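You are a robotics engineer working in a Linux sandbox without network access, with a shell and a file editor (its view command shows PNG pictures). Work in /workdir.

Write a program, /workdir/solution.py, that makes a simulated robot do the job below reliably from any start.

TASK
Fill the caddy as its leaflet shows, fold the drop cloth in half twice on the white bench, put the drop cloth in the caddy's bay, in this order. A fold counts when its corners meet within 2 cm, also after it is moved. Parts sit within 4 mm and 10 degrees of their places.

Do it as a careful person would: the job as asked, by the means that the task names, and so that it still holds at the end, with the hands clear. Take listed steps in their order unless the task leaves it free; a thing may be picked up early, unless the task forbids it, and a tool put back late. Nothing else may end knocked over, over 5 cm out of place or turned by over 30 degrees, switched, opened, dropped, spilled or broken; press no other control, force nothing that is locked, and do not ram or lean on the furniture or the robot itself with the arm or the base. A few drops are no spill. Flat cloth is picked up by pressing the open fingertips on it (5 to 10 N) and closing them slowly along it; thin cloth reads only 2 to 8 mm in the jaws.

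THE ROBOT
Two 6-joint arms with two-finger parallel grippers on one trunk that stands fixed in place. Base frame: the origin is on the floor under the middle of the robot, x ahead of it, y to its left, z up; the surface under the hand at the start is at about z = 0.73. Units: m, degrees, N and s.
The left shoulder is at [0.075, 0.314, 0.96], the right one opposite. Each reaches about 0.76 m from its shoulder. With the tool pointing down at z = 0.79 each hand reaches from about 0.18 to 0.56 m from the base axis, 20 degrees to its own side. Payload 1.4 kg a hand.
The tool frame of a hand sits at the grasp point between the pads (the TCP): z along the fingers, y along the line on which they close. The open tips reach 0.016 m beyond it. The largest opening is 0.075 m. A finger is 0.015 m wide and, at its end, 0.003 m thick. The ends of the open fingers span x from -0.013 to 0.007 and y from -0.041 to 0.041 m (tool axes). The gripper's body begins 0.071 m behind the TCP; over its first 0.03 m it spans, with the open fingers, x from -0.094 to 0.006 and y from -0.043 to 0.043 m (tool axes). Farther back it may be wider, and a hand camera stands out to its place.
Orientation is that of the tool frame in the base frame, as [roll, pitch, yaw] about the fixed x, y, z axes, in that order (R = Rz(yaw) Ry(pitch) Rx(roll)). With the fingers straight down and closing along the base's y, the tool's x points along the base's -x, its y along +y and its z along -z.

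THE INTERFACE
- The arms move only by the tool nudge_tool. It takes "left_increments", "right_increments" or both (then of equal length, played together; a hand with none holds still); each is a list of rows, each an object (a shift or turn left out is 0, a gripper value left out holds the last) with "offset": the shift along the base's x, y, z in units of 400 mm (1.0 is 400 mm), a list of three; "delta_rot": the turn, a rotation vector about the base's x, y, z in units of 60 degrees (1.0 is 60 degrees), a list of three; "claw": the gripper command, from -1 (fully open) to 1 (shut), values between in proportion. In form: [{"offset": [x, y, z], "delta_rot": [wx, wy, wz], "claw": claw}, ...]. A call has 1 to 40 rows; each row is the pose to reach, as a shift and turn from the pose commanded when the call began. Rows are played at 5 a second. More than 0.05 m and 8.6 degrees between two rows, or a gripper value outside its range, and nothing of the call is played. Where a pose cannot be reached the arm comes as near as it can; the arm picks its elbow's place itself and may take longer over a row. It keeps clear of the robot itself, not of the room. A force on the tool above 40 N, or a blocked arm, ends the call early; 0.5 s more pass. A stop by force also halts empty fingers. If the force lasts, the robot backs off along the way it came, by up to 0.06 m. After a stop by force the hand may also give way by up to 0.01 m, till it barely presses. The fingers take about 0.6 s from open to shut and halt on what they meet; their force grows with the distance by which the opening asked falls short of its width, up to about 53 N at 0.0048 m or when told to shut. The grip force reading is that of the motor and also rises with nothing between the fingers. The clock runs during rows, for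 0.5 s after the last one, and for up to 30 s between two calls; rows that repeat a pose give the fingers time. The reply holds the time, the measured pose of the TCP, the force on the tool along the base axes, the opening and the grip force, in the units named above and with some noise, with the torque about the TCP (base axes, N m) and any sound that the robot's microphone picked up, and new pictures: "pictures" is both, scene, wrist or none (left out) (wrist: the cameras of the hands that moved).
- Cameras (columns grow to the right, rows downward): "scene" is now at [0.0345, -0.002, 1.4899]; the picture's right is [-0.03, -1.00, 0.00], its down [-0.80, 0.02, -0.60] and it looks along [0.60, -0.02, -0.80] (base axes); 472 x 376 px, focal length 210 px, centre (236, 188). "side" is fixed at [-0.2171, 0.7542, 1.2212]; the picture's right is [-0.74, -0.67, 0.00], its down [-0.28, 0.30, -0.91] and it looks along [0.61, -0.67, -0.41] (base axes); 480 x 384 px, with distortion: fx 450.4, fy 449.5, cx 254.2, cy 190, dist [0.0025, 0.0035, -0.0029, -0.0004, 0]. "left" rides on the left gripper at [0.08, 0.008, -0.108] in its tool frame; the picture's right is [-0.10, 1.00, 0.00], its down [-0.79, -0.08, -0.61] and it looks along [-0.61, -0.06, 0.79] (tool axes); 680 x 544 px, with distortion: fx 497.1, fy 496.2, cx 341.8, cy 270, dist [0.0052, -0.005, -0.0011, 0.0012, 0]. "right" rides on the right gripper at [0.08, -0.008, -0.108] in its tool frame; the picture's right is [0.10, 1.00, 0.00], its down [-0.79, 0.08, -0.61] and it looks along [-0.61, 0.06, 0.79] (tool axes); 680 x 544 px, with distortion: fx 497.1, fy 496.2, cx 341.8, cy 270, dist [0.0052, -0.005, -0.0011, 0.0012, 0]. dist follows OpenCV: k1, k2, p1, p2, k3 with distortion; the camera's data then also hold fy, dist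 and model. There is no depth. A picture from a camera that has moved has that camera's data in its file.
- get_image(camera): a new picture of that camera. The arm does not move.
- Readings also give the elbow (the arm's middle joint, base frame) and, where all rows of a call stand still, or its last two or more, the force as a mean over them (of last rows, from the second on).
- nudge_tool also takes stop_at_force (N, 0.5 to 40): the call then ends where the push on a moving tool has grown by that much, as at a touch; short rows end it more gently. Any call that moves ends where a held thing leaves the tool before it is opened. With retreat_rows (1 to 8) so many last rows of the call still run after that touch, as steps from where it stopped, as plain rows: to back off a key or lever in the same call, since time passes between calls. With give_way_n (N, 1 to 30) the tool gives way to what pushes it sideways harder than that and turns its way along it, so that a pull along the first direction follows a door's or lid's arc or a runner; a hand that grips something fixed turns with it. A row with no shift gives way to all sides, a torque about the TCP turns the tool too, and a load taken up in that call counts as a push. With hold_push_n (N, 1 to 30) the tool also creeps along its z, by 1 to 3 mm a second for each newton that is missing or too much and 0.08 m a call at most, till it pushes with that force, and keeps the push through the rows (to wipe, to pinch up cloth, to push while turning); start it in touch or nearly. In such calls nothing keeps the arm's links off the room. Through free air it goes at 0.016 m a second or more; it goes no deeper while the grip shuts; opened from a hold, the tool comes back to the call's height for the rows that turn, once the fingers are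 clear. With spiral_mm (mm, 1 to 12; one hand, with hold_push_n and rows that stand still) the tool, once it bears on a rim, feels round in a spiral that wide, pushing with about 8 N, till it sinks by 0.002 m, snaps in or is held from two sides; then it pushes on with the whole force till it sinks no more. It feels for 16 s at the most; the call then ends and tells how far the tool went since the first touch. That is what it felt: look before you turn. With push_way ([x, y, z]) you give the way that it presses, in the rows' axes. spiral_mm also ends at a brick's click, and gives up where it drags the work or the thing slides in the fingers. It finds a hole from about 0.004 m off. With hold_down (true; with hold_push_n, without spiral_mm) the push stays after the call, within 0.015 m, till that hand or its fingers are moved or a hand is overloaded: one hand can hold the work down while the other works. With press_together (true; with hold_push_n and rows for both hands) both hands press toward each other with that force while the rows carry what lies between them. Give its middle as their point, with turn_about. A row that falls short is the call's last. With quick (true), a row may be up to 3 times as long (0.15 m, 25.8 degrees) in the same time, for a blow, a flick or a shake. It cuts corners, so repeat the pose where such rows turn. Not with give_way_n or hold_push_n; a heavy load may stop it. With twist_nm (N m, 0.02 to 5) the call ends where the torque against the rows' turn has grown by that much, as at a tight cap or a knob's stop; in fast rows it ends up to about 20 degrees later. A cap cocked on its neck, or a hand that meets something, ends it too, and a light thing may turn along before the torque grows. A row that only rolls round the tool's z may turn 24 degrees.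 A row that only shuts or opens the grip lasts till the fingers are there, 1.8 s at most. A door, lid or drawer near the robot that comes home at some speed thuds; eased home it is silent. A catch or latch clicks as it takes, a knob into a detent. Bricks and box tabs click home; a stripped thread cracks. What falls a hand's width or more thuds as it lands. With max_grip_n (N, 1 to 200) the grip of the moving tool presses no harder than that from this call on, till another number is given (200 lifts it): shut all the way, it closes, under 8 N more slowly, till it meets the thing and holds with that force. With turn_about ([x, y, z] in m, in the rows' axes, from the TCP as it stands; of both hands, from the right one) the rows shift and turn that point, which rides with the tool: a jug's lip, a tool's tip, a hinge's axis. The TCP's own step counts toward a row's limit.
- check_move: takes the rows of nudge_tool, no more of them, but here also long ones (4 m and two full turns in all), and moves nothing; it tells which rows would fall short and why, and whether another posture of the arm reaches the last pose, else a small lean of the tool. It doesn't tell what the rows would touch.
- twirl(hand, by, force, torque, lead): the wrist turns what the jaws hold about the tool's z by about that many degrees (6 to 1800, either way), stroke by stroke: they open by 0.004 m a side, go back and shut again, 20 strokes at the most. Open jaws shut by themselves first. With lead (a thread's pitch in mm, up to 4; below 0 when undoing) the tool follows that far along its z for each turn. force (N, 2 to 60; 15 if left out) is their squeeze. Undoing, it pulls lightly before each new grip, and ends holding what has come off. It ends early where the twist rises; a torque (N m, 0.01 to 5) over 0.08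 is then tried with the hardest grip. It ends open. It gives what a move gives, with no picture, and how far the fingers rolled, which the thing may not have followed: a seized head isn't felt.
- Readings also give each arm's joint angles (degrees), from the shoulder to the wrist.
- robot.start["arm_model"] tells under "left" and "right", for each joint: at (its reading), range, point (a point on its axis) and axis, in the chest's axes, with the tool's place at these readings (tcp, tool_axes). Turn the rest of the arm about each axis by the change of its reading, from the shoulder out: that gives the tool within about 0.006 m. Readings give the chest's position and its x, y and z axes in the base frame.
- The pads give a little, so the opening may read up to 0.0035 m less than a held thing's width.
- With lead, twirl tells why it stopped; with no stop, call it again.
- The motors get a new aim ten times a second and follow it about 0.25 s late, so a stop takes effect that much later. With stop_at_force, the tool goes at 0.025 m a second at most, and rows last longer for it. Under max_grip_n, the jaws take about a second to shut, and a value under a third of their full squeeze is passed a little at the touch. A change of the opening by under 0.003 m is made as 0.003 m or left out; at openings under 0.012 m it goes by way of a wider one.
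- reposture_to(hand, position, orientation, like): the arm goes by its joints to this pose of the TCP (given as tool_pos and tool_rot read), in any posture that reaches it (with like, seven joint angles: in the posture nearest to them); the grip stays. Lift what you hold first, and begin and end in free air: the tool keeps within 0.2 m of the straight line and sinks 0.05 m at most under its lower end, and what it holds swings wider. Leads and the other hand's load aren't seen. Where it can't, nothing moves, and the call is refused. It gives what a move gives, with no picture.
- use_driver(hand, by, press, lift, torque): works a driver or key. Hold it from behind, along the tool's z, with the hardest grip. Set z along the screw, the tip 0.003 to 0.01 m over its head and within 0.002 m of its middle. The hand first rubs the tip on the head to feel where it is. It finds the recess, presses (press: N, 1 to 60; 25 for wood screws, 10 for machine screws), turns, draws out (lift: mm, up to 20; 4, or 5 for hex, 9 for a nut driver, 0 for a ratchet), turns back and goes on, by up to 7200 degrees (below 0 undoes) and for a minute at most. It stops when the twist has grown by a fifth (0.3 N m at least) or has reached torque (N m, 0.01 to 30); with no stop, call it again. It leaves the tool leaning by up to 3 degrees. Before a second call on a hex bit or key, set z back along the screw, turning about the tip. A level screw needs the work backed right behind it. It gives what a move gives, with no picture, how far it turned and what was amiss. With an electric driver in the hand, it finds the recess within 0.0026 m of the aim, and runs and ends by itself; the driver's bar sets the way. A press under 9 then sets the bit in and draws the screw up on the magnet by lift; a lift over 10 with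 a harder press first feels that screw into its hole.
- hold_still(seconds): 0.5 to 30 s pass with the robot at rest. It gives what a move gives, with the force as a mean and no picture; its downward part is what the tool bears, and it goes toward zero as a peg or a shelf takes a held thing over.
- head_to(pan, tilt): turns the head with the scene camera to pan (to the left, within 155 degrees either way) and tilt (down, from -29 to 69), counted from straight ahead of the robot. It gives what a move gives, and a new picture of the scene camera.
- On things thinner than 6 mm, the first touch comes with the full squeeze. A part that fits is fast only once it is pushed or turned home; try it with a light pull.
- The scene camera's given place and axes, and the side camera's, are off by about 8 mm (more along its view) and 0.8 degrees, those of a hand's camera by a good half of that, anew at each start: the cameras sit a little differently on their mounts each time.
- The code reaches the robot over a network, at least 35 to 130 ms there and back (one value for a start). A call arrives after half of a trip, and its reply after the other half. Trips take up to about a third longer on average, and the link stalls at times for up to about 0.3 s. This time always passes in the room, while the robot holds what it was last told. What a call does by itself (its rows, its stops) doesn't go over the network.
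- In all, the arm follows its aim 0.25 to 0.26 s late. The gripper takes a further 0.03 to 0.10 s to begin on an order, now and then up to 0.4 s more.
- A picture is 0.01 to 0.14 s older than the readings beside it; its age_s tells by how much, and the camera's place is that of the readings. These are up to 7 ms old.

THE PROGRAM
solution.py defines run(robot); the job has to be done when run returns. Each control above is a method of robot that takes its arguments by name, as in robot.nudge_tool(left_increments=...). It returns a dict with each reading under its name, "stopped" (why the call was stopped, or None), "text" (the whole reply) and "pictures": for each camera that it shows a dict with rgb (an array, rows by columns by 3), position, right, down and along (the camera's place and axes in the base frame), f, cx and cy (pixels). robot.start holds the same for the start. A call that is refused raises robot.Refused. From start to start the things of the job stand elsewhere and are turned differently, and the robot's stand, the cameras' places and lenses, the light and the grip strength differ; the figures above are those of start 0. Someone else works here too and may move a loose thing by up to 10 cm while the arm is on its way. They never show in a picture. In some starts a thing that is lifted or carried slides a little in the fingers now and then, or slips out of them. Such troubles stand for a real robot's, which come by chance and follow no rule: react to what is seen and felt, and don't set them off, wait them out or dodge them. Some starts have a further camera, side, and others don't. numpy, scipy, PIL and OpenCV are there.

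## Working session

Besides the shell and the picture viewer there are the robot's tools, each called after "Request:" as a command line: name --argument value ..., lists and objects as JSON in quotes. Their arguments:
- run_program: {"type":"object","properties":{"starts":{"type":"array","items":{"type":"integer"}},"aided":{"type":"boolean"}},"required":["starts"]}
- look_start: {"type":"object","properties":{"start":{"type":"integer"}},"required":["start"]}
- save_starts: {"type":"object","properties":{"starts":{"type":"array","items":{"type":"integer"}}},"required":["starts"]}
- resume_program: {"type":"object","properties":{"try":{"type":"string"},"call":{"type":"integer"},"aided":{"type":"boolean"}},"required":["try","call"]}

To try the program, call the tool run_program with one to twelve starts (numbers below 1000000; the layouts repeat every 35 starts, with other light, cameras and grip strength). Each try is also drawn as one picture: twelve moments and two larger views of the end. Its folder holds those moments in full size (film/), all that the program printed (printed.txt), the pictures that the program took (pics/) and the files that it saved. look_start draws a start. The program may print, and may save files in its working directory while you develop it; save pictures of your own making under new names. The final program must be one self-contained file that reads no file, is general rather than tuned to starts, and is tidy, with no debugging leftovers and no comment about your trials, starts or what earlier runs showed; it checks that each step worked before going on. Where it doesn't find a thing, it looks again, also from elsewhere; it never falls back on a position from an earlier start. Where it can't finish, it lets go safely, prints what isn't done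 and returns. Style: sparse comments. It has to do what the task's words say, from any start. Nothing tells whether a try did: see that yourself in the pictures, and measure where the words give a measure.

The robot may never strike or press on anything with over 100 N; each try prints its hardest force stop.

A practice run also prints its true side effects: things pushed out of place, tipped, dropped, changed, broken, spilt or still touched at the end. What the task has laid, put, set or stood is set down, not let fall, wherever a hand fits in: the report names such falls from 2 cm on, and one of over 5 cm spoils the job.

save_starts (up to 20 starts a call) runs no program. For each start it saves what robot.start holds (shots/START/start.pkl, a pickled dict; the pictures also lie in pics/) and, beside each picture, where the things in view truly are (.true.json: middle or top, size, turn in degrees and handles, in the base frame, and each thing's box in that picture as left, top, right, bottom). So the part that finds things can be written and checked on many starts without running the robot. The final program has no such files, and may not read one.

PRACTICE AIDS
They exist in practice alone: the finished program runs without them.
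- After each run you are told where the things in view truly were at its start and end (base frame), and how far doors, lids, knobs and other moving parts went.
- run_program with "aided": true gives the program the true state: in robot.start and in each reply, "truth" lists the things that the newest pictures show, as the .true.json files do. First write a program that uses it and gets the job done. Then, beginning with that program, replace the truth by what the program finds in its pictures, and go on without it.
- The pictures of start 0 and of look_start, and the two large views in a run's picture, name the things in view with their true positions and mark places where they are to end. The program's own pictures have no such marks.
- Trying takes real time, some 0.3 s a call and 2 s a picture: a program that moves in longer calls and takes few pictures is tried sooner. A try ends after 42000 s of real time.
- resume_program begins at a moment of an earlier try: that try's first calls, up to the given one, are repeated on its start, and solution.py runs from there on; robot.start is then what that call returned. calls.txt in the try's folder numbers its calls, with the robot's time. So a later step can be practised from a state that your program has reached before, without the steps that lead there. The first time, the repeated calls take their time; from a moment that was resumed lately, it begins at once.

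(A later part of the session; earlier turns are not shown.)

```bash
cd /workdir; for s in 30 24 26 23; do echo "== $s"; sed -n '/located Half/,/located Quarter/p' runs/043_start$s/log.txt | grep -E "located Half| led |pinched|carried|STATE| bench |SITE|Quarter" | sed -E 's/^ +(>> )?//' | cut -c1-170; done
```

```text
== 30
410 t877 located Half [ 0.323   0.1522 -0.8222] share 0.95 [[2.6,2.6],[4.2,-0.0],[5.6,0.0],[5.3,4.1]] xo,e [2.1,0.8]
431 t909 led w [2.2,42.9] moved [[-11,-20],[-12,24],[-12,21],[-11,-20]]
438 t924 located Half [ 0.3244  0.1552 -0.8264] share 0.78 [[1.2,-4.1],[-3.6,15.7],[-2.2,14.3],[6.1,-0.4]] xo,e [3.2,1.2]
472 t971 led w [4.1,42.9] moved [[-2,-13],[-2,11],[-3,15],[1,-4]]
475 t980 led w [4.1,3.3] moved [[9,1],[9,-3],[9,-1],[9,0]]
479 t982 pinched w [4.1,3.0] moved [[-1,-1],[-3,-1],[-2,-2],[0,0]]
GAPS SITE 0.340 -0.015 -15 cost 0.99
482 t987 carried 3 w [4.1,3.0] 36 [[12,9,1],[-10,-2,6],[-10,1,12],[9,-8,-18]] z 2
STATE 8 [163, -1, -1, 28, 1, -25, 4, -5]
STATE 12 [164, 2, -1, 28, 36, -15, -4, -16]
486 t997 carried 12 w [3.7,3.3] 35 [[6,22,-1],[-7,-10,0],[-7,-3,-1],[8,-9,4]] z 1
494 t1016 bench  w [35.5,24.1] 36 [[7,23,-1],[-7,-11,0],[-7,-3,-1],[7,-8,3]] z 1
503 t1033 located Quarter [ 0.3516 -0.0162 -0.1835] share 0.61 [[8.9,34.4],[1.9,-1.3],[0.7,5.6],[15.0,5.0]] 36
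== 24
311 t684 located Half [ 0.4062 -0.0039 -1.1675] share 0.90 [[3.2,2.5],[4.7,-0.9],[6.8,1.5],[9.8,5.2]] xo,e [4.3,2.5]
360 t745 led w [2.9,43.2] moved [[-11,-20],[-9,18],[-9,16],[-11,-20]]
368 t768 located Half [ 0.4057 -0.0038 -1.1636] share 0.97 [[2.5,-0.7],[4.4,1.8],[5.7,2.3],[9.1,1.9]] xo,e [3.9,1.6]
394 t805 led w [2.9,43.2] moved [[-11,-17],[-10,19],[-9,16],[-10,-16]]
402 t829 located Half [ 0.4088 -0.0028 -1.1816] share 0.89 [[0.9,-3.4],[1.5,7.2],[3.0,5.5],[7.4,-0.7]] xo,e [4.0,0.5]
448 t887 led w [3.1,43.0] moved [[-10,-16],[-10,33],[-7,14],[-9,-18]]
451 t891 led w [3.1,3.4] moved [[14,3],[7,-4],[8,-2],[13,2]]
455 t893 pinched w [3.1,3.4] moved [[0,-1],[0,0],[0,0],[0,0]]
GAPS SITE 0.340 -0.045 -15 cost 0.80
458 t898 carried 3 w [3.1,3.4] 36 [[16,11,0],[-15,-3,10],[-13,-9,-7],[12,1,-4]] z 15
STATE 8 [153, 3, 0, 29, 3, -25, 5, -5]
STATE 12 [155, 1, 3, 31, 33, -13, -11, -8]
462 t908 carried 12 w [2.9,3.4] 29 [[3,0,-2],[-10,12,2],[-5,-5,1],[12,-7,0]] z 1
470 t927 bench  w [35.8,24.2] 29 [[4,1,-2],[-10,11,1],[-6,-5,0],[12,-6,0]] z 1
479 t938 located Quarter [ 0.3357 -0.0368 -0.2957] share 0.80 [[19.4,-1.2],[2.7,2.1],[13.8,-10.2],[30.0,-5.3]] 28
== 26
324 t761 located Half [ 0.3158  0.088  -0.9474] share 0.89 [[4.6,2.0],[5.9,-2.0],[8.7,-1.6],[9.6,2.1]] xo,e [3.9,0.3]
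357 t808 led w [3.2,43.2] moved [[-10,-20],[-9,18],[-9,18],[-9,-18]]
360 t818 led w [3.2,4.6] moved [[10,2],[8,-1],[8,-1],[9,1]]
364 t820 pinched w [3.2,4.6] moved [[1,1],[0,-2],[-1,-2],[0,0]]
GAPS SITE 0.340 0.000 -15 cost 0.85
367 t825 carried 3 w [3.2,4.6] 37 [[15,12,1],[-16,-7,2],[-11,-9,-2],[13,4,-1]] z 16
STATE 8 [159, 1, 1, 29, 0, -24, 3, -5]
STATE 12 [160, -6, 1, 33, 34, -15, -4, -17]
371 t835 carried 12 w [3.0,4.6] 23 [[0,12,-2],[-3,-7,2],[0,-11,1],[2,5,0]] z 1
379 t855 bench  w [36.2,23.6] 23 [[0,13,-2],[-3,-8,2],[0,-10,0],[2,6,0]] z 1
388 t868 located Quarter [ 0.3314  0.0127 -0.3322] share 0.96 [[1.9,15.4],[2.6,0.9],[6.8,-2.0],[5.4,11.3]] 18
== 23
312 t732 located Half [ 0.3699  0.1346 -1.2345] share 0.92 [[7.4,1.3],[5.8,-1.8],[8.4,-0.6],[16.3,2.5]] xo,e [5.7,1.2]
349 t780 led w [3.4,43.4] moved [[-23,-44],[-10,19],[-10,18],[-12,-18]]
352 t784 led w [3.4,3.1] moved [[7,3],[9,-2],[8,-1],[9,0]]
356 t786 pinched w [3.1,3.1] moved [[0,1],[2,0],[2,0],[0,0]]
GAPS SITE 0.355 0.075 -7 cost 1.24
359 t790 carried 3 w [3.1,3.1] 34 [[8,16,12],[-12,-4,-1],[-7,-10,-6],[10,-2,-4]] z 17
STATE 8 [153, 7, 1, 36, 1, -23, -3, -8]
STATE 12 [152, -2, 6, 40, 33, -13, -20, -23]
363 t802 carried 12 w [3.1,3.1] 22 [[-4,13,-2],[-3,-4,3],[2,-7,1],[6,-2,-2]] z 1
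371 t820 bench  w [36.0,24.2] 22 [[-4,13,-2],[-3,-4,3],[2,-7,1],[6,-2,-2]] z 1
380 t833 located Quarter [ 0.3606  0.0737 -0.0665] share 0.94 [[2.1,19.2],[4.4,2.3],[9.6,-1.3],[13.2,4.9]] 22
```

```bash
cd /workdir; ls; wc -l src/*.py
```

```text
__pycache__
dev
exp
log.txt
mk.sh
pics
runs
shots
solution.py
src
src_ctx19
src_ctx21
src_ctx22
src_ctx23
src_ctx24
src_ctx26
src_ctx28
src_ctx29
src_ctx30
src_hang_anew
start0
states
tile.py
v
   120 src/a_base.py
   250 src/b_arm.py
   193 src/c_view.py
   299 src/d_marks.py
   171 src/e_world.py
   175 src/f_hands.py
   295 src/g_parts.py
   151 src/h_grasp.py
   352 src/i_fill.py
   141 src/p_cloth.py
   263 src/q_fold.py
    51 src/r_job.py
  2461 total
```

```bash
cd /workdir; cat src/q_fold.py
```

```text
# -------------------------------------------------------- folding the cloth

EMPTY, TWO_LAYERS, FOUR_LAYERS = 0.0008, 0.00305, 0.0038


class Folder(Filler):
    """Folds the cloth by lifting its middle and draping it, and carries it by its corners."""

    def plan(self, *wanted, **options):
        poses, lack = fit_attitudes(self.world, *wanted, **options)
        if lack > 0.016:
            raise Trouble('the hands have no room at the cloth')
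        return poses

    def stance(self, wishes, firmness, width, pressing=False):
        """A pose for each hand's wish of fingertips and attitude."""
        tips = {arm: [tip + 0.03 * UP * pressing, tip] for arm, (tip, _) in wishes.items()}
        poses = self.plan(tips, {arm: [wish] * 2 for arm, (_, wish) in wishes.items()}, np.array(firmness), width, pressing)
        return {arm: (p[1], R[1]) for arm, (p, R) in poses.items()}

    def locate(self, guess, reach, spots, height):
        """The cloth near where it is expected. Each hand looks from over its spot along its heading, if need be from elsewhere."""
        for higher, swing in ((0, 0), (0.05, 0.4), (0.05, -0.4)):
            wishes = {arm: (spot + (height + higher) * UP, attitude(heading + swing, 0)) for arm, (spot, heading) in spots.items()}
            with suppress(Trouble):
                goals = self.stance(wishes, 1, OPEN)
                self.travel(goals, openings=dict.fromkeys(goals, OPEN), rest=2, pictures='wrist')
                found, share = fit_landmark(guess, [self.picture(arm) for arm in goals], reach)
                report(self, 'located', found, share)  #D
                if share > 0.4:
                    return found
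        raise Trouble('the cloth does not lie as it should')

    def bear_down(self, arms, force, **options):
        return self.send({arm: list(np.linspace(arm.aim, arm.pushing(-force * UP), 4)[1:]) for arm in arms}, max_grip_n=200, **options)

    def lift_fingers(self, poses):
        self.send({arm: list(np.linspace(arm.aim, arm.q + arm.lag[:, 0], 3)) for arm in poses})
        self.move({arm: arm.line([arm.raised(p, R, p[2] + 0.008)]) for arm, (p, R) in poses.items()}, 0.25, rest=1)

    def press_on(self, arm, pose, cloth, spot, force):
        """Press the open fingertips on the cloth, again and again till the picture shows them on the spot."""
        p, R = pose
        for attempt in range(7):
            self.reach({arm: arm.raised(p, R, p[2] + 0.007)}, 0.001, speed=0.25)
            self.move({arm: arm.line([(p - 0.004 * UP, R)])}, 0.15, free=False)
            self.bear_down([arm], force, pictures='wrist')
            seen = fingertips_on(cloth, self.picture(arm), spot[2])
            report(self, 'set', arm, cloth, seen, spot)  #D
            error = at_height(cloth.world(seen) - cloth.world(spot), 0) if seen is not None else 0 * UP
            if attempt == 6 or abs(error @ R[:, 1]) < 0.001 + 0.0002 * attempt and norm(error) < 0.0028 + 0.0003 * attempt:
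                return p, R
            self.lift_fingers({arm: (p, R)})
            p = p - (0.8 if attempt < 1 else 0.5) * error

    def set_fingers(self, cloth, pinches, force):
        """Each hand in turn comes to press where its pinch is to be."""
        poses = self.stance({arm: (cloth.world(spot), attitude(cloth.place[2] + heading, radians(lean)))
                             for arm, (spot, heading, lean, _) in pinches.items()}, [3, 1, 1], 0.04, pressing=True)
        for arm, (p, R) in poses.items():
            self.travel({arm: arm.raised(p, R, p[2] + 0.04)}, stay=True, openings={arm: pinches[arm][-1]})
        self.reach({arm: arm.raised(p, R, p[2] + 0.016) for arm, (p, R) in poses.items()}, tries=1)
        return {arm: self.press_on(arm, pose, cloth, pinches[arm][0], force) for arm, pose in poses.items()}

    def slide_fingers(self, openings, force):
        """Bring the pressing fingertips slowly to these openings."""
        for _ in range(4):
            if self.grip(openings, max(2, round(max(abs(arm.width - width) for arm, width in openings.items()) / 0.004))):
                return
            if max(abs(arm.width - width) for arm, width in openings.items()) > 0.004:
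                self.bear_down(openings, force, openings={arm: arm.width for arm in openings})

    def pinch(self, cloth, pinches, force, *turns):
        """Close the fingertips along the cloth. Each turn names hands and the least that they are to hold, or all let go again."""
        poses = self.set_fingers(cloth, pinches, force)
        for arms, least in turns:
            self.slide_fingers(dict.fromkeys(arms, 0), force)
            note(self, 'closed', *arms)  #D
            report(self, 'led')  #D
            if not (held := min(arm.width for arm in arms) > least):
                self.slide_fingers(dict.fromkeys(poses, 0.046), force)
                break
        self.lift_fingers(poses)
        return held

    def carry(self, poses, stages):
        """Lead the hands through the poses, in stages that each end at a pose and have a speed."""
        first = 1
        for last, speed in stages:
            for _ in range(3):
                arrived = self.move({arm: arm.line(list(zip(p, R))[first:last + 1]) for arm, (p, R) in poses.items()}, speed, rest=2)
                if min(arm.width for arm in poses) < EMPTY:
                    raise Trouble('the cloth has slipped from the fingers')
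                if arrived:
                    break
                first += min(last - first, 1 + sum(norm(p[first:last + 1] - arm.pose()[0], axis=1) for arm, (p, _) in poses.items()).argmin())
            report(self, 'carried', last, poses)  #D
            if max(norm(arm.pose()[0] - p[last]) for arm, (p, _) in poses.items()) > 0.03:
                raise Blocked('the hands were stopped with the cloth')
            first = last + 1

    def drape(self, hang, goal, way, spin, drag, twist=0.0):
        """Lift the cloth till it hangs, turn it, and lay it down along way so that the hands end at goal.

        Letting the right hand trail by twist as the cloth touches down shifts its layers sideways.
        """
        starts = {arm: present(arm) for arm in self.arms}
        middle = np.mean([tip for tip, _ in starts.values()], 0)
        begin, top = goal - (hang + drag + 0.02) * way, BENCH + hang + 0.024
        bent, end = at_height(begin + 0.04 * way, top - 0.042), at_height(goal, BENCH + 0.009)
        centres = [at_height(middle, z) for z in (middle[2], BENCH + 0.25 * hang, BENCH + 0.65 * hang)]
        centres += [*np.linspace(at_height(middle, top), at_height(begin, top), 4), at_height(begin, top - 0.012), *np.linspace(bent, end, 5)]
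        turns = spin * np.clip((np.arange(13) - 3) / 3, 0, 1)
        trailing, twists = np.interp(range(13), (8, 12), (0, radians(35))), np.interp(range(13), (2, 6, 8, 12), (0, twist, twist, 0))
        tips, wishes = {}, {}
        for arm, (tip, (heading, *lean)) in starts.items():
            tips[arm] = centres + about(UP, turns) @ at_height(tip - middle, 0) + np.outer(twists, 0.008 * arm.side * UP)
            leans = about(UP, turns) @ [*lean, 0] - np.outer(trailing + twists * (arm is self.right), way)
            wishes[arm] = np.c_[heading + turns, leans[:, :2]]
        weights = np.array([(10, 10, 10)] + [(0.8, 0.4, 0.4)] * 5 + [(1.2, 2.5, 0.6)] * 3 + [(0.8, 0.4, 0.4)] * 4)
        self.carry(self.plan(tips, wishes, weights, 0, yaw=bearing(way)), ((3, 0.5), (6, 0.5), (8, 0.25), (12, 0.4)))

    def release(self, arms, aside, opening=0.024):
        """Open the fingers and draw them out of the cloth."""
        self.grip(dict.fromkeys(arms, opening), 2)
        paths = {}
        for arm in arms:
            p, R = arm.pose()
            out = p - 0.025 * R[:, 2] + 0.012 * aside
            paths[arm] = arm.line([arm.raised(out, R, out[2] + height) for height in (0.001, 0.05)])
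        self.move(paths, 0.4)

    def find_sheet(self):
        self.park(*self.arms)
        sheet = follow_landmark(self.world.sheet, self.look_round(0, 56), radians(np.arange(-24, 25, 4)))
        spots = {arm: (sheet.world([0, 0.135 * arm.side, 0]), sheet.place[2] - arm.side * pi / 2) for arm in self.arms}
        return self.locate(sheet, 0.05, spots, 0.2)

    def find_half(self, guess):
        self.park(self.right)
        return self.locate(guess, 0.06, {self.left: (guess.world([-0.02, 0, 0]), guess.place[2])}, 0.17)

    def fold_once(self):
        """Gives the folded cloth as it lies."""
        pinches = {arm: ((0, (Sheet.HALF[1] - 0.018) * arm.side, 0.001), -arm.side * pi / 2, 15, 0.042) for arm in self.arms}
        for force in (6, 9, 12):
            sheet = self.find_sheet()
            if self.pinch(sheet, pinches, force, (self.arms, EMPTY)):
                break
        else:
            raise Trouble('the fingers get no hold of the cloth')
        site = first_site(self.world, *self.arms)
        yaw, way = site.place[2], level(site.place[2])
        self.drape(0.1855, site.world([0.185, 0, 0]), way, yaw - sheet.place[2], 0.03, radians(26))
        self.release(self.arms, way)
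        return self.find_half(site)

    def fold_again(self, half):
        """The left hand keeps hold of the new crease. Gives the folded cloth as it lies."""
        left, right = self.arms
        for aside in (0, 0, -0.0015, 0.0015, 0):
            pinches = {right: ((0.178, -0.0005, 0.003), pi, 26, 0.043), left: ((0.019, aside - 0.0003, 0.002), 0, 27, 0.042)}
            if self.pinch(half, pinches, 9, ([left], TWO_LAYERS), ([right], EMPTY)):
                break
            half = self.find_half(half)
        else:
            raise Trouble('the fingers get no hold of both layers of the cloth')
        report(self, 'pinched')  #D
        site = second_site(self.world, right)
        yaw, way = site.place[2], level(site.place[2] + pi / 2)
        self.drape(0.128, site.world([0.0915, 0.135, 0]), way, yaw - half.place[2], 0.025)
        self.release([right], way)
        self.park(right)
        self.refind_caddy()
        self.rest_crease(way)
        return self.locate(site, 0.03, {right: (site.world([0.005, -0.005, 0]), yaw + 0.7)}, 0.09)

    def rest_crease(self, way):
        """Let the folded cloth lie by itself for a moment, and take the loop of its crease again."""
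        left, (p, R) = self.left, self.left.pose()
        astride = p + 0.003 * way + (0.018 * abs(R[2, 1]) - 0.004) * UP, R
        self.grip({left: 0.014}, 2)
        self.move({left: left.line([astride])}, 0.15, {left: 0.036}, free=False)
        self.move({left: left.line([(astride[0] - 0.02 * R[:, 2], R)])}, 0.25, rest=6)
        report(self, 'bench')  #D
        self.reach({left: astride}, tries=1, speed=0.2, rest=1)
        self.grip({left: 0.018}, 3)
        self.reach({left: (p, R)}, tries=1, speed=0.15)
        self.grip({left: 0}, 4)
        report(self, 'again')  #D

    def take_corners(self, quarter):
        """The left hand raises the crease till the corners stand up as a flap, and the right takes them by their faces."""
        left, right = self.arms
        corner, (crease, held) = quarter.world([0.005, 0.006, 0]), present(left)
        edge = unit(at_height(crease - 0.012 * level(quarter.place[2]) - corner, 0))
        slant = radians(50)
        heading = bearing(edge) - slant
        base = level(heading)
        length, inset = (crease - corner) @ edge + 0.003, (crease - corner) @ np.cross(edge, UP)
        top = corner + (length * cos(slant) + inset * sin(slant)) * base + (length * sin(slant) - inset * cos(slant) + 0.008) * UP
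        approach = corner + np.outer((-0.022, -0.005, 0.026), base) + np.outer((0.077, 0.037, 0.017), UP)
        wishes = {right: [attitude(heading, radians(lean)) for lean in (31, 45, 45)], left: [attitude(heading - 0.3, radians(25), heading + pi)] * 3}
        poses = self.plan({right: approach, left: [top] * 3}, wishes, np.array([[[1], [1], [2]], [[0.2], [0.2], [0.6]]]), 0.07)
        over, behind, (p, R) = zip(*poses[right])
        self.travel({right: over})
        rising = [tip_pose(crease + t * (top - crease), held + t * wrap(attitude_of(poses[left][1][-1]) - held)) for t in (0.25, 0.5, 0.75, 1)]
        self.move({left: left.line(rising)}, 0.4)
        self.reach({left: rising[-1]}, tries=1)
        self.reach({right: behind}, tries=1)
        for deeper in (0, 0.007, 0.014):
            self.reach({right: (p + deeper * base, R)}, tries=2, speed=0.3, openings={right: OPEN})
            self.grip({right: 0}, 6)
            self.send({right: [right.aim] * 2}, {right: 0})
            report(self, 'corners', deeper)  #D
            if right.width > FOUR_LAYERS - 0.03 * deeper:
                break
            self.grip({right: OPEN}, 4)
        else:
            raise Trouble('the fingers do not get all corners of the cloth')
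        self.move({left: left.line(rising[-2::-1])}, 0.5)
        self.release([left], edge)
        self.park(left)

    def laying(self, goal):
        """The way on which the right hand hangs the cloth and lays it down at goal, and how awkward that is."""
        tip, (heading, *lean) = present(self.right)
        inward = level(goal.place[2] + radians(16))
        end = goal.world([0.02, 0.033, goal.floor + 0.011])
        begin, hanging = end + 0.182 * inward, BENCH + goal.floor + 0.207
        top = hanging + (0.09 if goal.floor else 0.035)
        over = at_height(tip + 0.07 * unit(np.r_[lean, 0]), top)
        tips = [*np.linspace(tip, over, 4), *np.linspace(over, at_height(begin, top), 4)[1:]]
        tips += [at_height(begin + t * (end - begin), hanging + drop * (end[2] - hanging))
                 for t, drop in ((0, 0), (0.2, 0.15), (0.5, 0.45), (0.8, 0.78), (1, 1))]
        last = unwound(self.right, end, bearing(inward) + pi / 2)
        keys = [np.r_[heading, lean], np.r_[heading, np.multiply(lean, 0.3)], attitude(last, 0.4, bearing(inward)), attitude(last, 0.8, bearing(inward))]
        wishes = np.stack([np.interp(range(12), (0, 3, 6, 8, 11), np.repeat(column, (1, 1, 2, 1))) for column in np.transpose(keys)], 1)
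        weights = np.array([(10, 10, 10)] + [(1, 0.4, 0.4)] * 10 + [(1.5, 1, 1)])
        poses, lack = fit_attitudes(self.world, {self.right: tips}, {self.right: wishes}, weights, 0.01)
        change = wrap(attitude_of(poses[self.right][1][-1]) - wishes[-1])
        return 100 * lack + abs(change[0]) + norm(change[1:]), poses, goal

    def lay(self, *goals):
        """Lay the cloth down at the handiest of the goals, and give that."""
        cost, poses, goal = min((self.laying(goal) for goal in goals), key=lambda option: option[0])
        log('   GAPS cost %.2f' % cost)  #D
        if cost > 3.5:
            raise Trouble('the hand has no room to lay the cloth down')
        self.carry(poses, ((3, 0.5), (7, 0.5), (11, 0.35)))
        return goal

    def stow(self):
        caddy = self.world.caddy
        goal = self.lay(*(Quarter([*caddy.world([0.065 * side, 0.055 - 0.09 * side, 0])[:2], caddy.place[2] + side * pi / 2], Caddy.FLOOR)
                          for side in (1, -1)))
        self.release([self.right], 0 * UP, 0.016)
        report(self, 'bay')  #D
        middle = goal.world([0.09, 0.065, 0])
        heading = bearing(middle - self.right.base)
        return self.locate(goal, 0.04, {self.right: (middle - 0.08 * level(heading), heading)}, 0.2)
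```

```bash
cd /workdir; cat src/p_cloth.py src/r_job.py; cat mk.sh; ls dev states
```

```text
# ------------------------------------------------------ hands for the cloth

TIP = np.array([0.001, 0, 0.0145])


def attitude(heading, lean, towards=None):
    """A hand's heading, and the level vector by which its fingers lean."""
    heading = np.asarray(heading)
    return np.concatenate([heading[..., None], lean * level(heading if towards is None else towards)[..., :2]], -1)


def attitude_of(R):
    lean = np.arccos(-R[2, 2]) * unit(R[:2, 2])
    return np.r_[bearing(-turn([-lean[1], lean[0], 0]) @ R[:, 0]), lean]


def tip_pose(tips, attitudes):
    """Tool poses whose fingertips rest on these points."""
    heading, x, y = np.moveaxis(attitudes, -1, 0)
    R = turn(np.stack([y, -x, 0 * x], -1)) @ hand_frame(heading, 0)
    return tips - R @ TIP + UP * 0.0055 * np.abs(R[..., 2, :1]), R


def unwound(arm, point, heading):
    """The heading, within half a turn of the arm's direction to the point."""
    outward = bearing(point - arm.base)
    return outward + wrap(heading - outward)


def present(arm):
    """Where the fingertips are, and the hand's attitude."""
    p, R = arm.pose()
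    heading, *lean = attitude_of(R)
    return p + R @ TIP, np.r_[unwound(arm, p, heading), lean]


def shortfalls(world, arm, pose, width, pressing=False):
    """By how much the joints' play and the room round hand and wrist fall short of what is wanted, in metres."""
    q, spheres = arm.joints(*pose), hand_spheres(width)
    spheres = spheres[spheres[:, 2] < -0.01]
    centres, radii = arm_spheres(arm.chain(q), width)
    return [*(0.1 * (0.16 - margins(q))).T, pressing * 0.05 * (-0.85 - q[:, 2]),
            0.016 - trunk_clearance(arm, spheres, *pose), 0.018 - world.clearance(spheres, *pose),
            0.012 - (world.distance(centres[:, WRIST_SPHERES]) - radii[WRIST_SPHERES]).min(-1)]


def fit_attitudes(world, tips, wishes, weights, width, pressing=False, yaw=0.0):
    """Hand poses along the ways of the fingertips, with attitudes as near to the wishes as reach and room allow.

    The weights are for heading, lean along yaw and lean across it. Also gives the worst shortfall.
    """
    arms, wish = list(tips), np.array(list(wishes.values()))

    def judge(x):
        changes = (x - 10).reshape(wish.shape)
        poses = {arm: tip_pose(np.array(tips[arm]), attitudes) for arm, attitudes in zip(arms, wish + changes)}
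        lacks = [lack for arm in arms for lack in shortfalls(world, arm, poses[arm], width, pressing)]
        postures = {arm: arm.q for arm in world.arms if arm.opening == 0} | {arm: arm.joints(*poses[arm]) for arm in arms}
        if len(postures) > 1:
            lacks.append(0.025 - arms_gap(postures, width))
        return changes, poses, np.maximum(lacks, 0)

    def residuals(x):
        changes, poses, lacks = judge(x)
        slopes = [30 * pressing * R[:, 2, 1] for _, R in poses.values()]
        bends = 2 * np.diff(changes, axis=1, prepend=changes[:, :1])
        return np.vstack([150 * lacks, *slopes, *(changes @ about(EAST, yaw) * weights).mT, *bends.mT]).T.ravel()

    # The unknowns are kept away from zero because the solver's steps are relative.
    x, count = np.full(wish.size, 10.0), wish.shape[1]
    near = np.eye(count) + np.eye(count, k=-1)
    pattern = np.tile(np.kron(near, np.ones((len(residuals(x)) // count, 3))), len(arms))
    fits = []
    for nudges in np.random.default_rng(0).uniform(-0.1, 0.1, (5, len(arms), 1, 3)) * np.arange(5)[:, None, None, None]:
        fits.append(least_squares(residuals, x + np.repeat(nudges, count, 1).ravel(), jac_sparsity=pattern,
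                                  bounds=(8.9, 11.1), diff_step=1e-3, max_nfev=40, ftol=1e-3))
        changes, poses, lacks = judge(min(fits, key=lambda fit: fit.cost).x)
        if lacks.max() < 0.004:
            break
    log('   GAPS %.3f' % lacks.max(), np.unravel_index(lacks.argmax(), lacks.shape) if lacks.max() > .004 else '', ' | '.join(' '.join('%d/%d' % (np.degrees(d[0]), np.degrees(norm(d[1:]))) for d in (c[-1:] if count < 5 else c[[3, 6, 9, -1]])) for c in changes))  #D
    return poses, lacks.max()


class Sites:
    """Many places on the bench, to be rated as places for the cloth."""

    def __init__(self, world, xs, ys, yaws):
        self.world = world
        self.x, self.y, self.yaw = (a.ravel() for a in np.meshgrid(xs, ys, radians(yaws)))

    def at(self, along, across, height=0):
        return np.c_[self.x, self.y, 0 * self.x + BENCH + height] + along * level(self.yaw) + across * level(self.yaw + pi / 2)

    def clutter(self, along, across, front=0.225):
        """How much there is in the way of cloth that lies between these bounds."""
        ground = np.array([self.at(x, y) for x in np.linspace(*along, 9) for y in np.linspace(*across, 9)])
        _, _, board, caddy = self.world.regions(ground)
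        return (6 * board.mean(0) + 20 * caddy.mean(0) + 150 * np.maximum(0, 0.012 - self.world.distance(ground + 0.03 * UP).min(0))
                + 100 * np.maximum(0, self.world.sheet.place[0] - front - ground[..., 0].min(0)))

    def strain(self, arm, spot, heading, lean, towards, width, twists=(0,), leans=(0,)):
        """How much a hand lacks of reach and room; at a price it may twist, and lean outwards. Angles in degrees."""
        tips, costs = self.at(*spot), []
        wish = attitude(self.yaw + radians(heading), radians(lean), self.yaw + radians(towards))
        for twist, more in product(twists, leans):
            pose = tip_pose(tips, wish + attitude(0 * self.yaw + radians(twist), radians(more), bearing(tips - arm.base)))
            costs.append(100 * np.maximum(np.max(shortfalls(self.world, arm, pose, width, spot[2] < 0.005), 0), 0) + (abs(twist) + more) / 30)
        return np.min(costs, 0)

    def off_board(self, along, across):
        """By how much a rectangle's sides come too near to the board."""
        sides = self.world.board.local(np.array([self.at(x, y) for x in np.linspace(*along, 9) for y in across]))
        return np.maximum(0, 0.01 - box_distance(sides, (-0.075, -0.145, -1), (0.075, 0.145, 1)).min(0))

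    def best(self, cost):
        i = cost.argmin()
        log('   GAPS SITE %.3f %.3f %.0f cost %.2f' % (self.x[i], self.y[i], np.degrees(self.yaw[i]), cost[i]))  #D
        return self.x[i], self.y[i], self.yaw[i]


def first_site(world, left, right):
    """Where the cloth is to lie after the first fold: aslant between caddy and board, handy for both arms."""
    sites = Sites(world, np.arange(0.3, 0.43, 0.015), np.arange(0, 0.2, 0.01), np.arange(-75, -44, 5))
    sides, give = (-0.15, 0.15), ((0, 15, 30), (0, 15, 30, 45))
    cost = 2 * sites.clutter((-0.03, 0.2), sides, 0.265) + 200 * sites.off_board((0, 0.2), sides) + 60 * sites.off_board((-0.04, 0), sides)
    cost += sites.strain(left, (-0.035, 0.129, 0.18), -90, 20, -40, 0, *give) + sites.strain(left, (0.185, 0.129, 0.009), -90, 10, -90, 0, *give)
    cost += sites.strain(right, (-0.035, -0.129, 0.18), 90, 23, 140, 0) + sites.strain(right, (0.185, -0.129, 0.009), 90, 20, 120, 0)
    cost += sites.strain(left, (0.017, 0, 0.002), 0, 27, 0, 0.04) + sites.strain(right, (0.178, 0, 0.003), 180, 20, 180, 0.04, (0, -15))
    return Half(sites.best(cost + np.abs(sites.yaw - radians(-50)) + 5 * np.abs(sites.x - 0.345)))


def second_site(world, right):
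    """Where the cloth is to lie after the second fold, so that the right hand gets at its crease and its corners."""
    sites = Sites(world, np.arange(0.31, 0.38, 0.015), np.arange(-0.105, 0.12, 0.015), np.arange(-45, 1, 7.5))
    cost = sites.clutter((-0.01, 0.21), (-0.05, 0.155))
    cost += np.min([sites.strain(right, (0.168, 0.128, 0.009), heading, lean, 60, 0) + lean / 40 + (180 - heading) / 60
                    for heading in (165, 145, 125) for lean in (0, 15, 30, 40)], 0)
    cost += np.maximum(sites.strain(right, (0.03, 0.02, 0.016), 35, 42, 35, 0.07), sites.strain(right, (0, 0, 0.04), 35, 42, 35, 0.07))
    return Quarter(sites.best(cost + 2 * np.abs(sites.yaw - radians(-10)) + 10 * np.abs(sites.x - 0.34) + 10 * np.maximum(0, -0.05 - sites.y)))


# ------------------------------------------------------------------ the job

class Helper(Folder):
    def get_bearings(self):
        for last in (False, False, True):
            try:
                self.world = self.overview()
                return self.find_pots(self.survey())
            except Trouble:
                if last:
                    raise

    def work(self, todo):
        """Do the job, striking each step off the list once it is seen to be done."""
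        self.get_bearings()
        self.fill()
        todo.pop(0)
        half = self.fold_once()
        todo.pop(0)
        quarter = self.fold_again(half)
        todo.pop(0)
        self.take_corners(quarter)
        self.stow()
        todo.pop(0)

    def retire(self):
        """Lower whatever the hands still hold till it rests, let go, and take the hands away."""
        sinking = holding = [arm for arm in self.arms if arm.opening == 0]
        while sinking := {arm: arm.pose() for arm in sinking if present(arm)[0][2] > BENCH + 0.025}:
            with suppress(Trouble):
                self.move({arm: arm.line([(p - 0.018 * UP, R)]) for arm, (p, R) in sinking.items()}, 0.25, free=False)
            sinking = [arm for arm, (p, _) in sinking.items() if p[2] - arm.pose()[0][2] > 0.005]
        for arm in holding:
            with suppress(Trouble):
                self.release([arm], 0 * UP, arm.width + 0.016)
        for arm in self.arms if self.world else ():
            with suppress(Trouble):
                self.park(arm)


def run(robot):
    helper = Helper(robot)
    todo = ['filling the caddy', 'the first fold', 'the second fold', "laying the cloth in the caddy's bay"]
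    try:
        helper.work(todo)
    except (Trouble, robot.Refused) as trouble:
        print(f'Not done: {", ".join(todo)}; {trouble}.')
    with suppress(robot.Refused):
        helper.retire()
#!/bin/bash
# mk.sh driver... : src + dev harness + experiment driver(s) -> solution.py ;  mk.sh final : the tidy program
cd /workdir
if [ "$1" = final ]; then cat src/*.py | grep -v '#D$' > solution.py
else cat src/*.py dev/rec.py $(for d in "$@"; do echo dev/$d.py; done) > solution.py; fi
python -m py_compile solution.py && python dev/names.py
dev:
an.py
bh.py
bpics.py
btable.py
collect.py
dc.sh
df.sh
dry.py
dry2.py
dry3.py
dry_fill.py
dryc.py
ends.py
fake.py
grid.py
hang.py
lagdata.py
lib.py
mkstates.py
names.py
plan_view.py
probes.py
rec.py
replay21.py
report.py
res.sh
sheet.py
show_sv.py
t_cal.py
t_find.py
t_held.py
t_kin.py
t_kin2.py
t_plan.py
t_room.py
t_site.py
t_sites.py
t_sv.py
tpics.py
x1.py
x10.py
x11.py
x12.py
x13.py
x14.py
x15.py
x16.py
x17.py
x18.py
x19.py
x2.py
x20.py
x21.py
x22.py
x23.py
x24.py
x25.py
x26.py
x27.py
x28.py
x3.py
x4.py
x5.py
x6.py
x7.py
x8.py
x9.py
xb.py
xd.py
xl.py
xq.py
xs.py
xt.py
y1.py
y2.py
y3.py
y4.py
y9.py
z1.py

states:
s0.pkl
s1.pkl
s10.pkl
s11.pkl
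s12.pkl
s13.pkl
s14.pkl
s15.pkl
s16.pkl
s17.pkl
s18.pkl
s19.pkl
s2.pkl
s3.pkl
s4.pkl
s5.pkl
s6.pkl
s7.pkl
s8.pkl
s9.pkl
```

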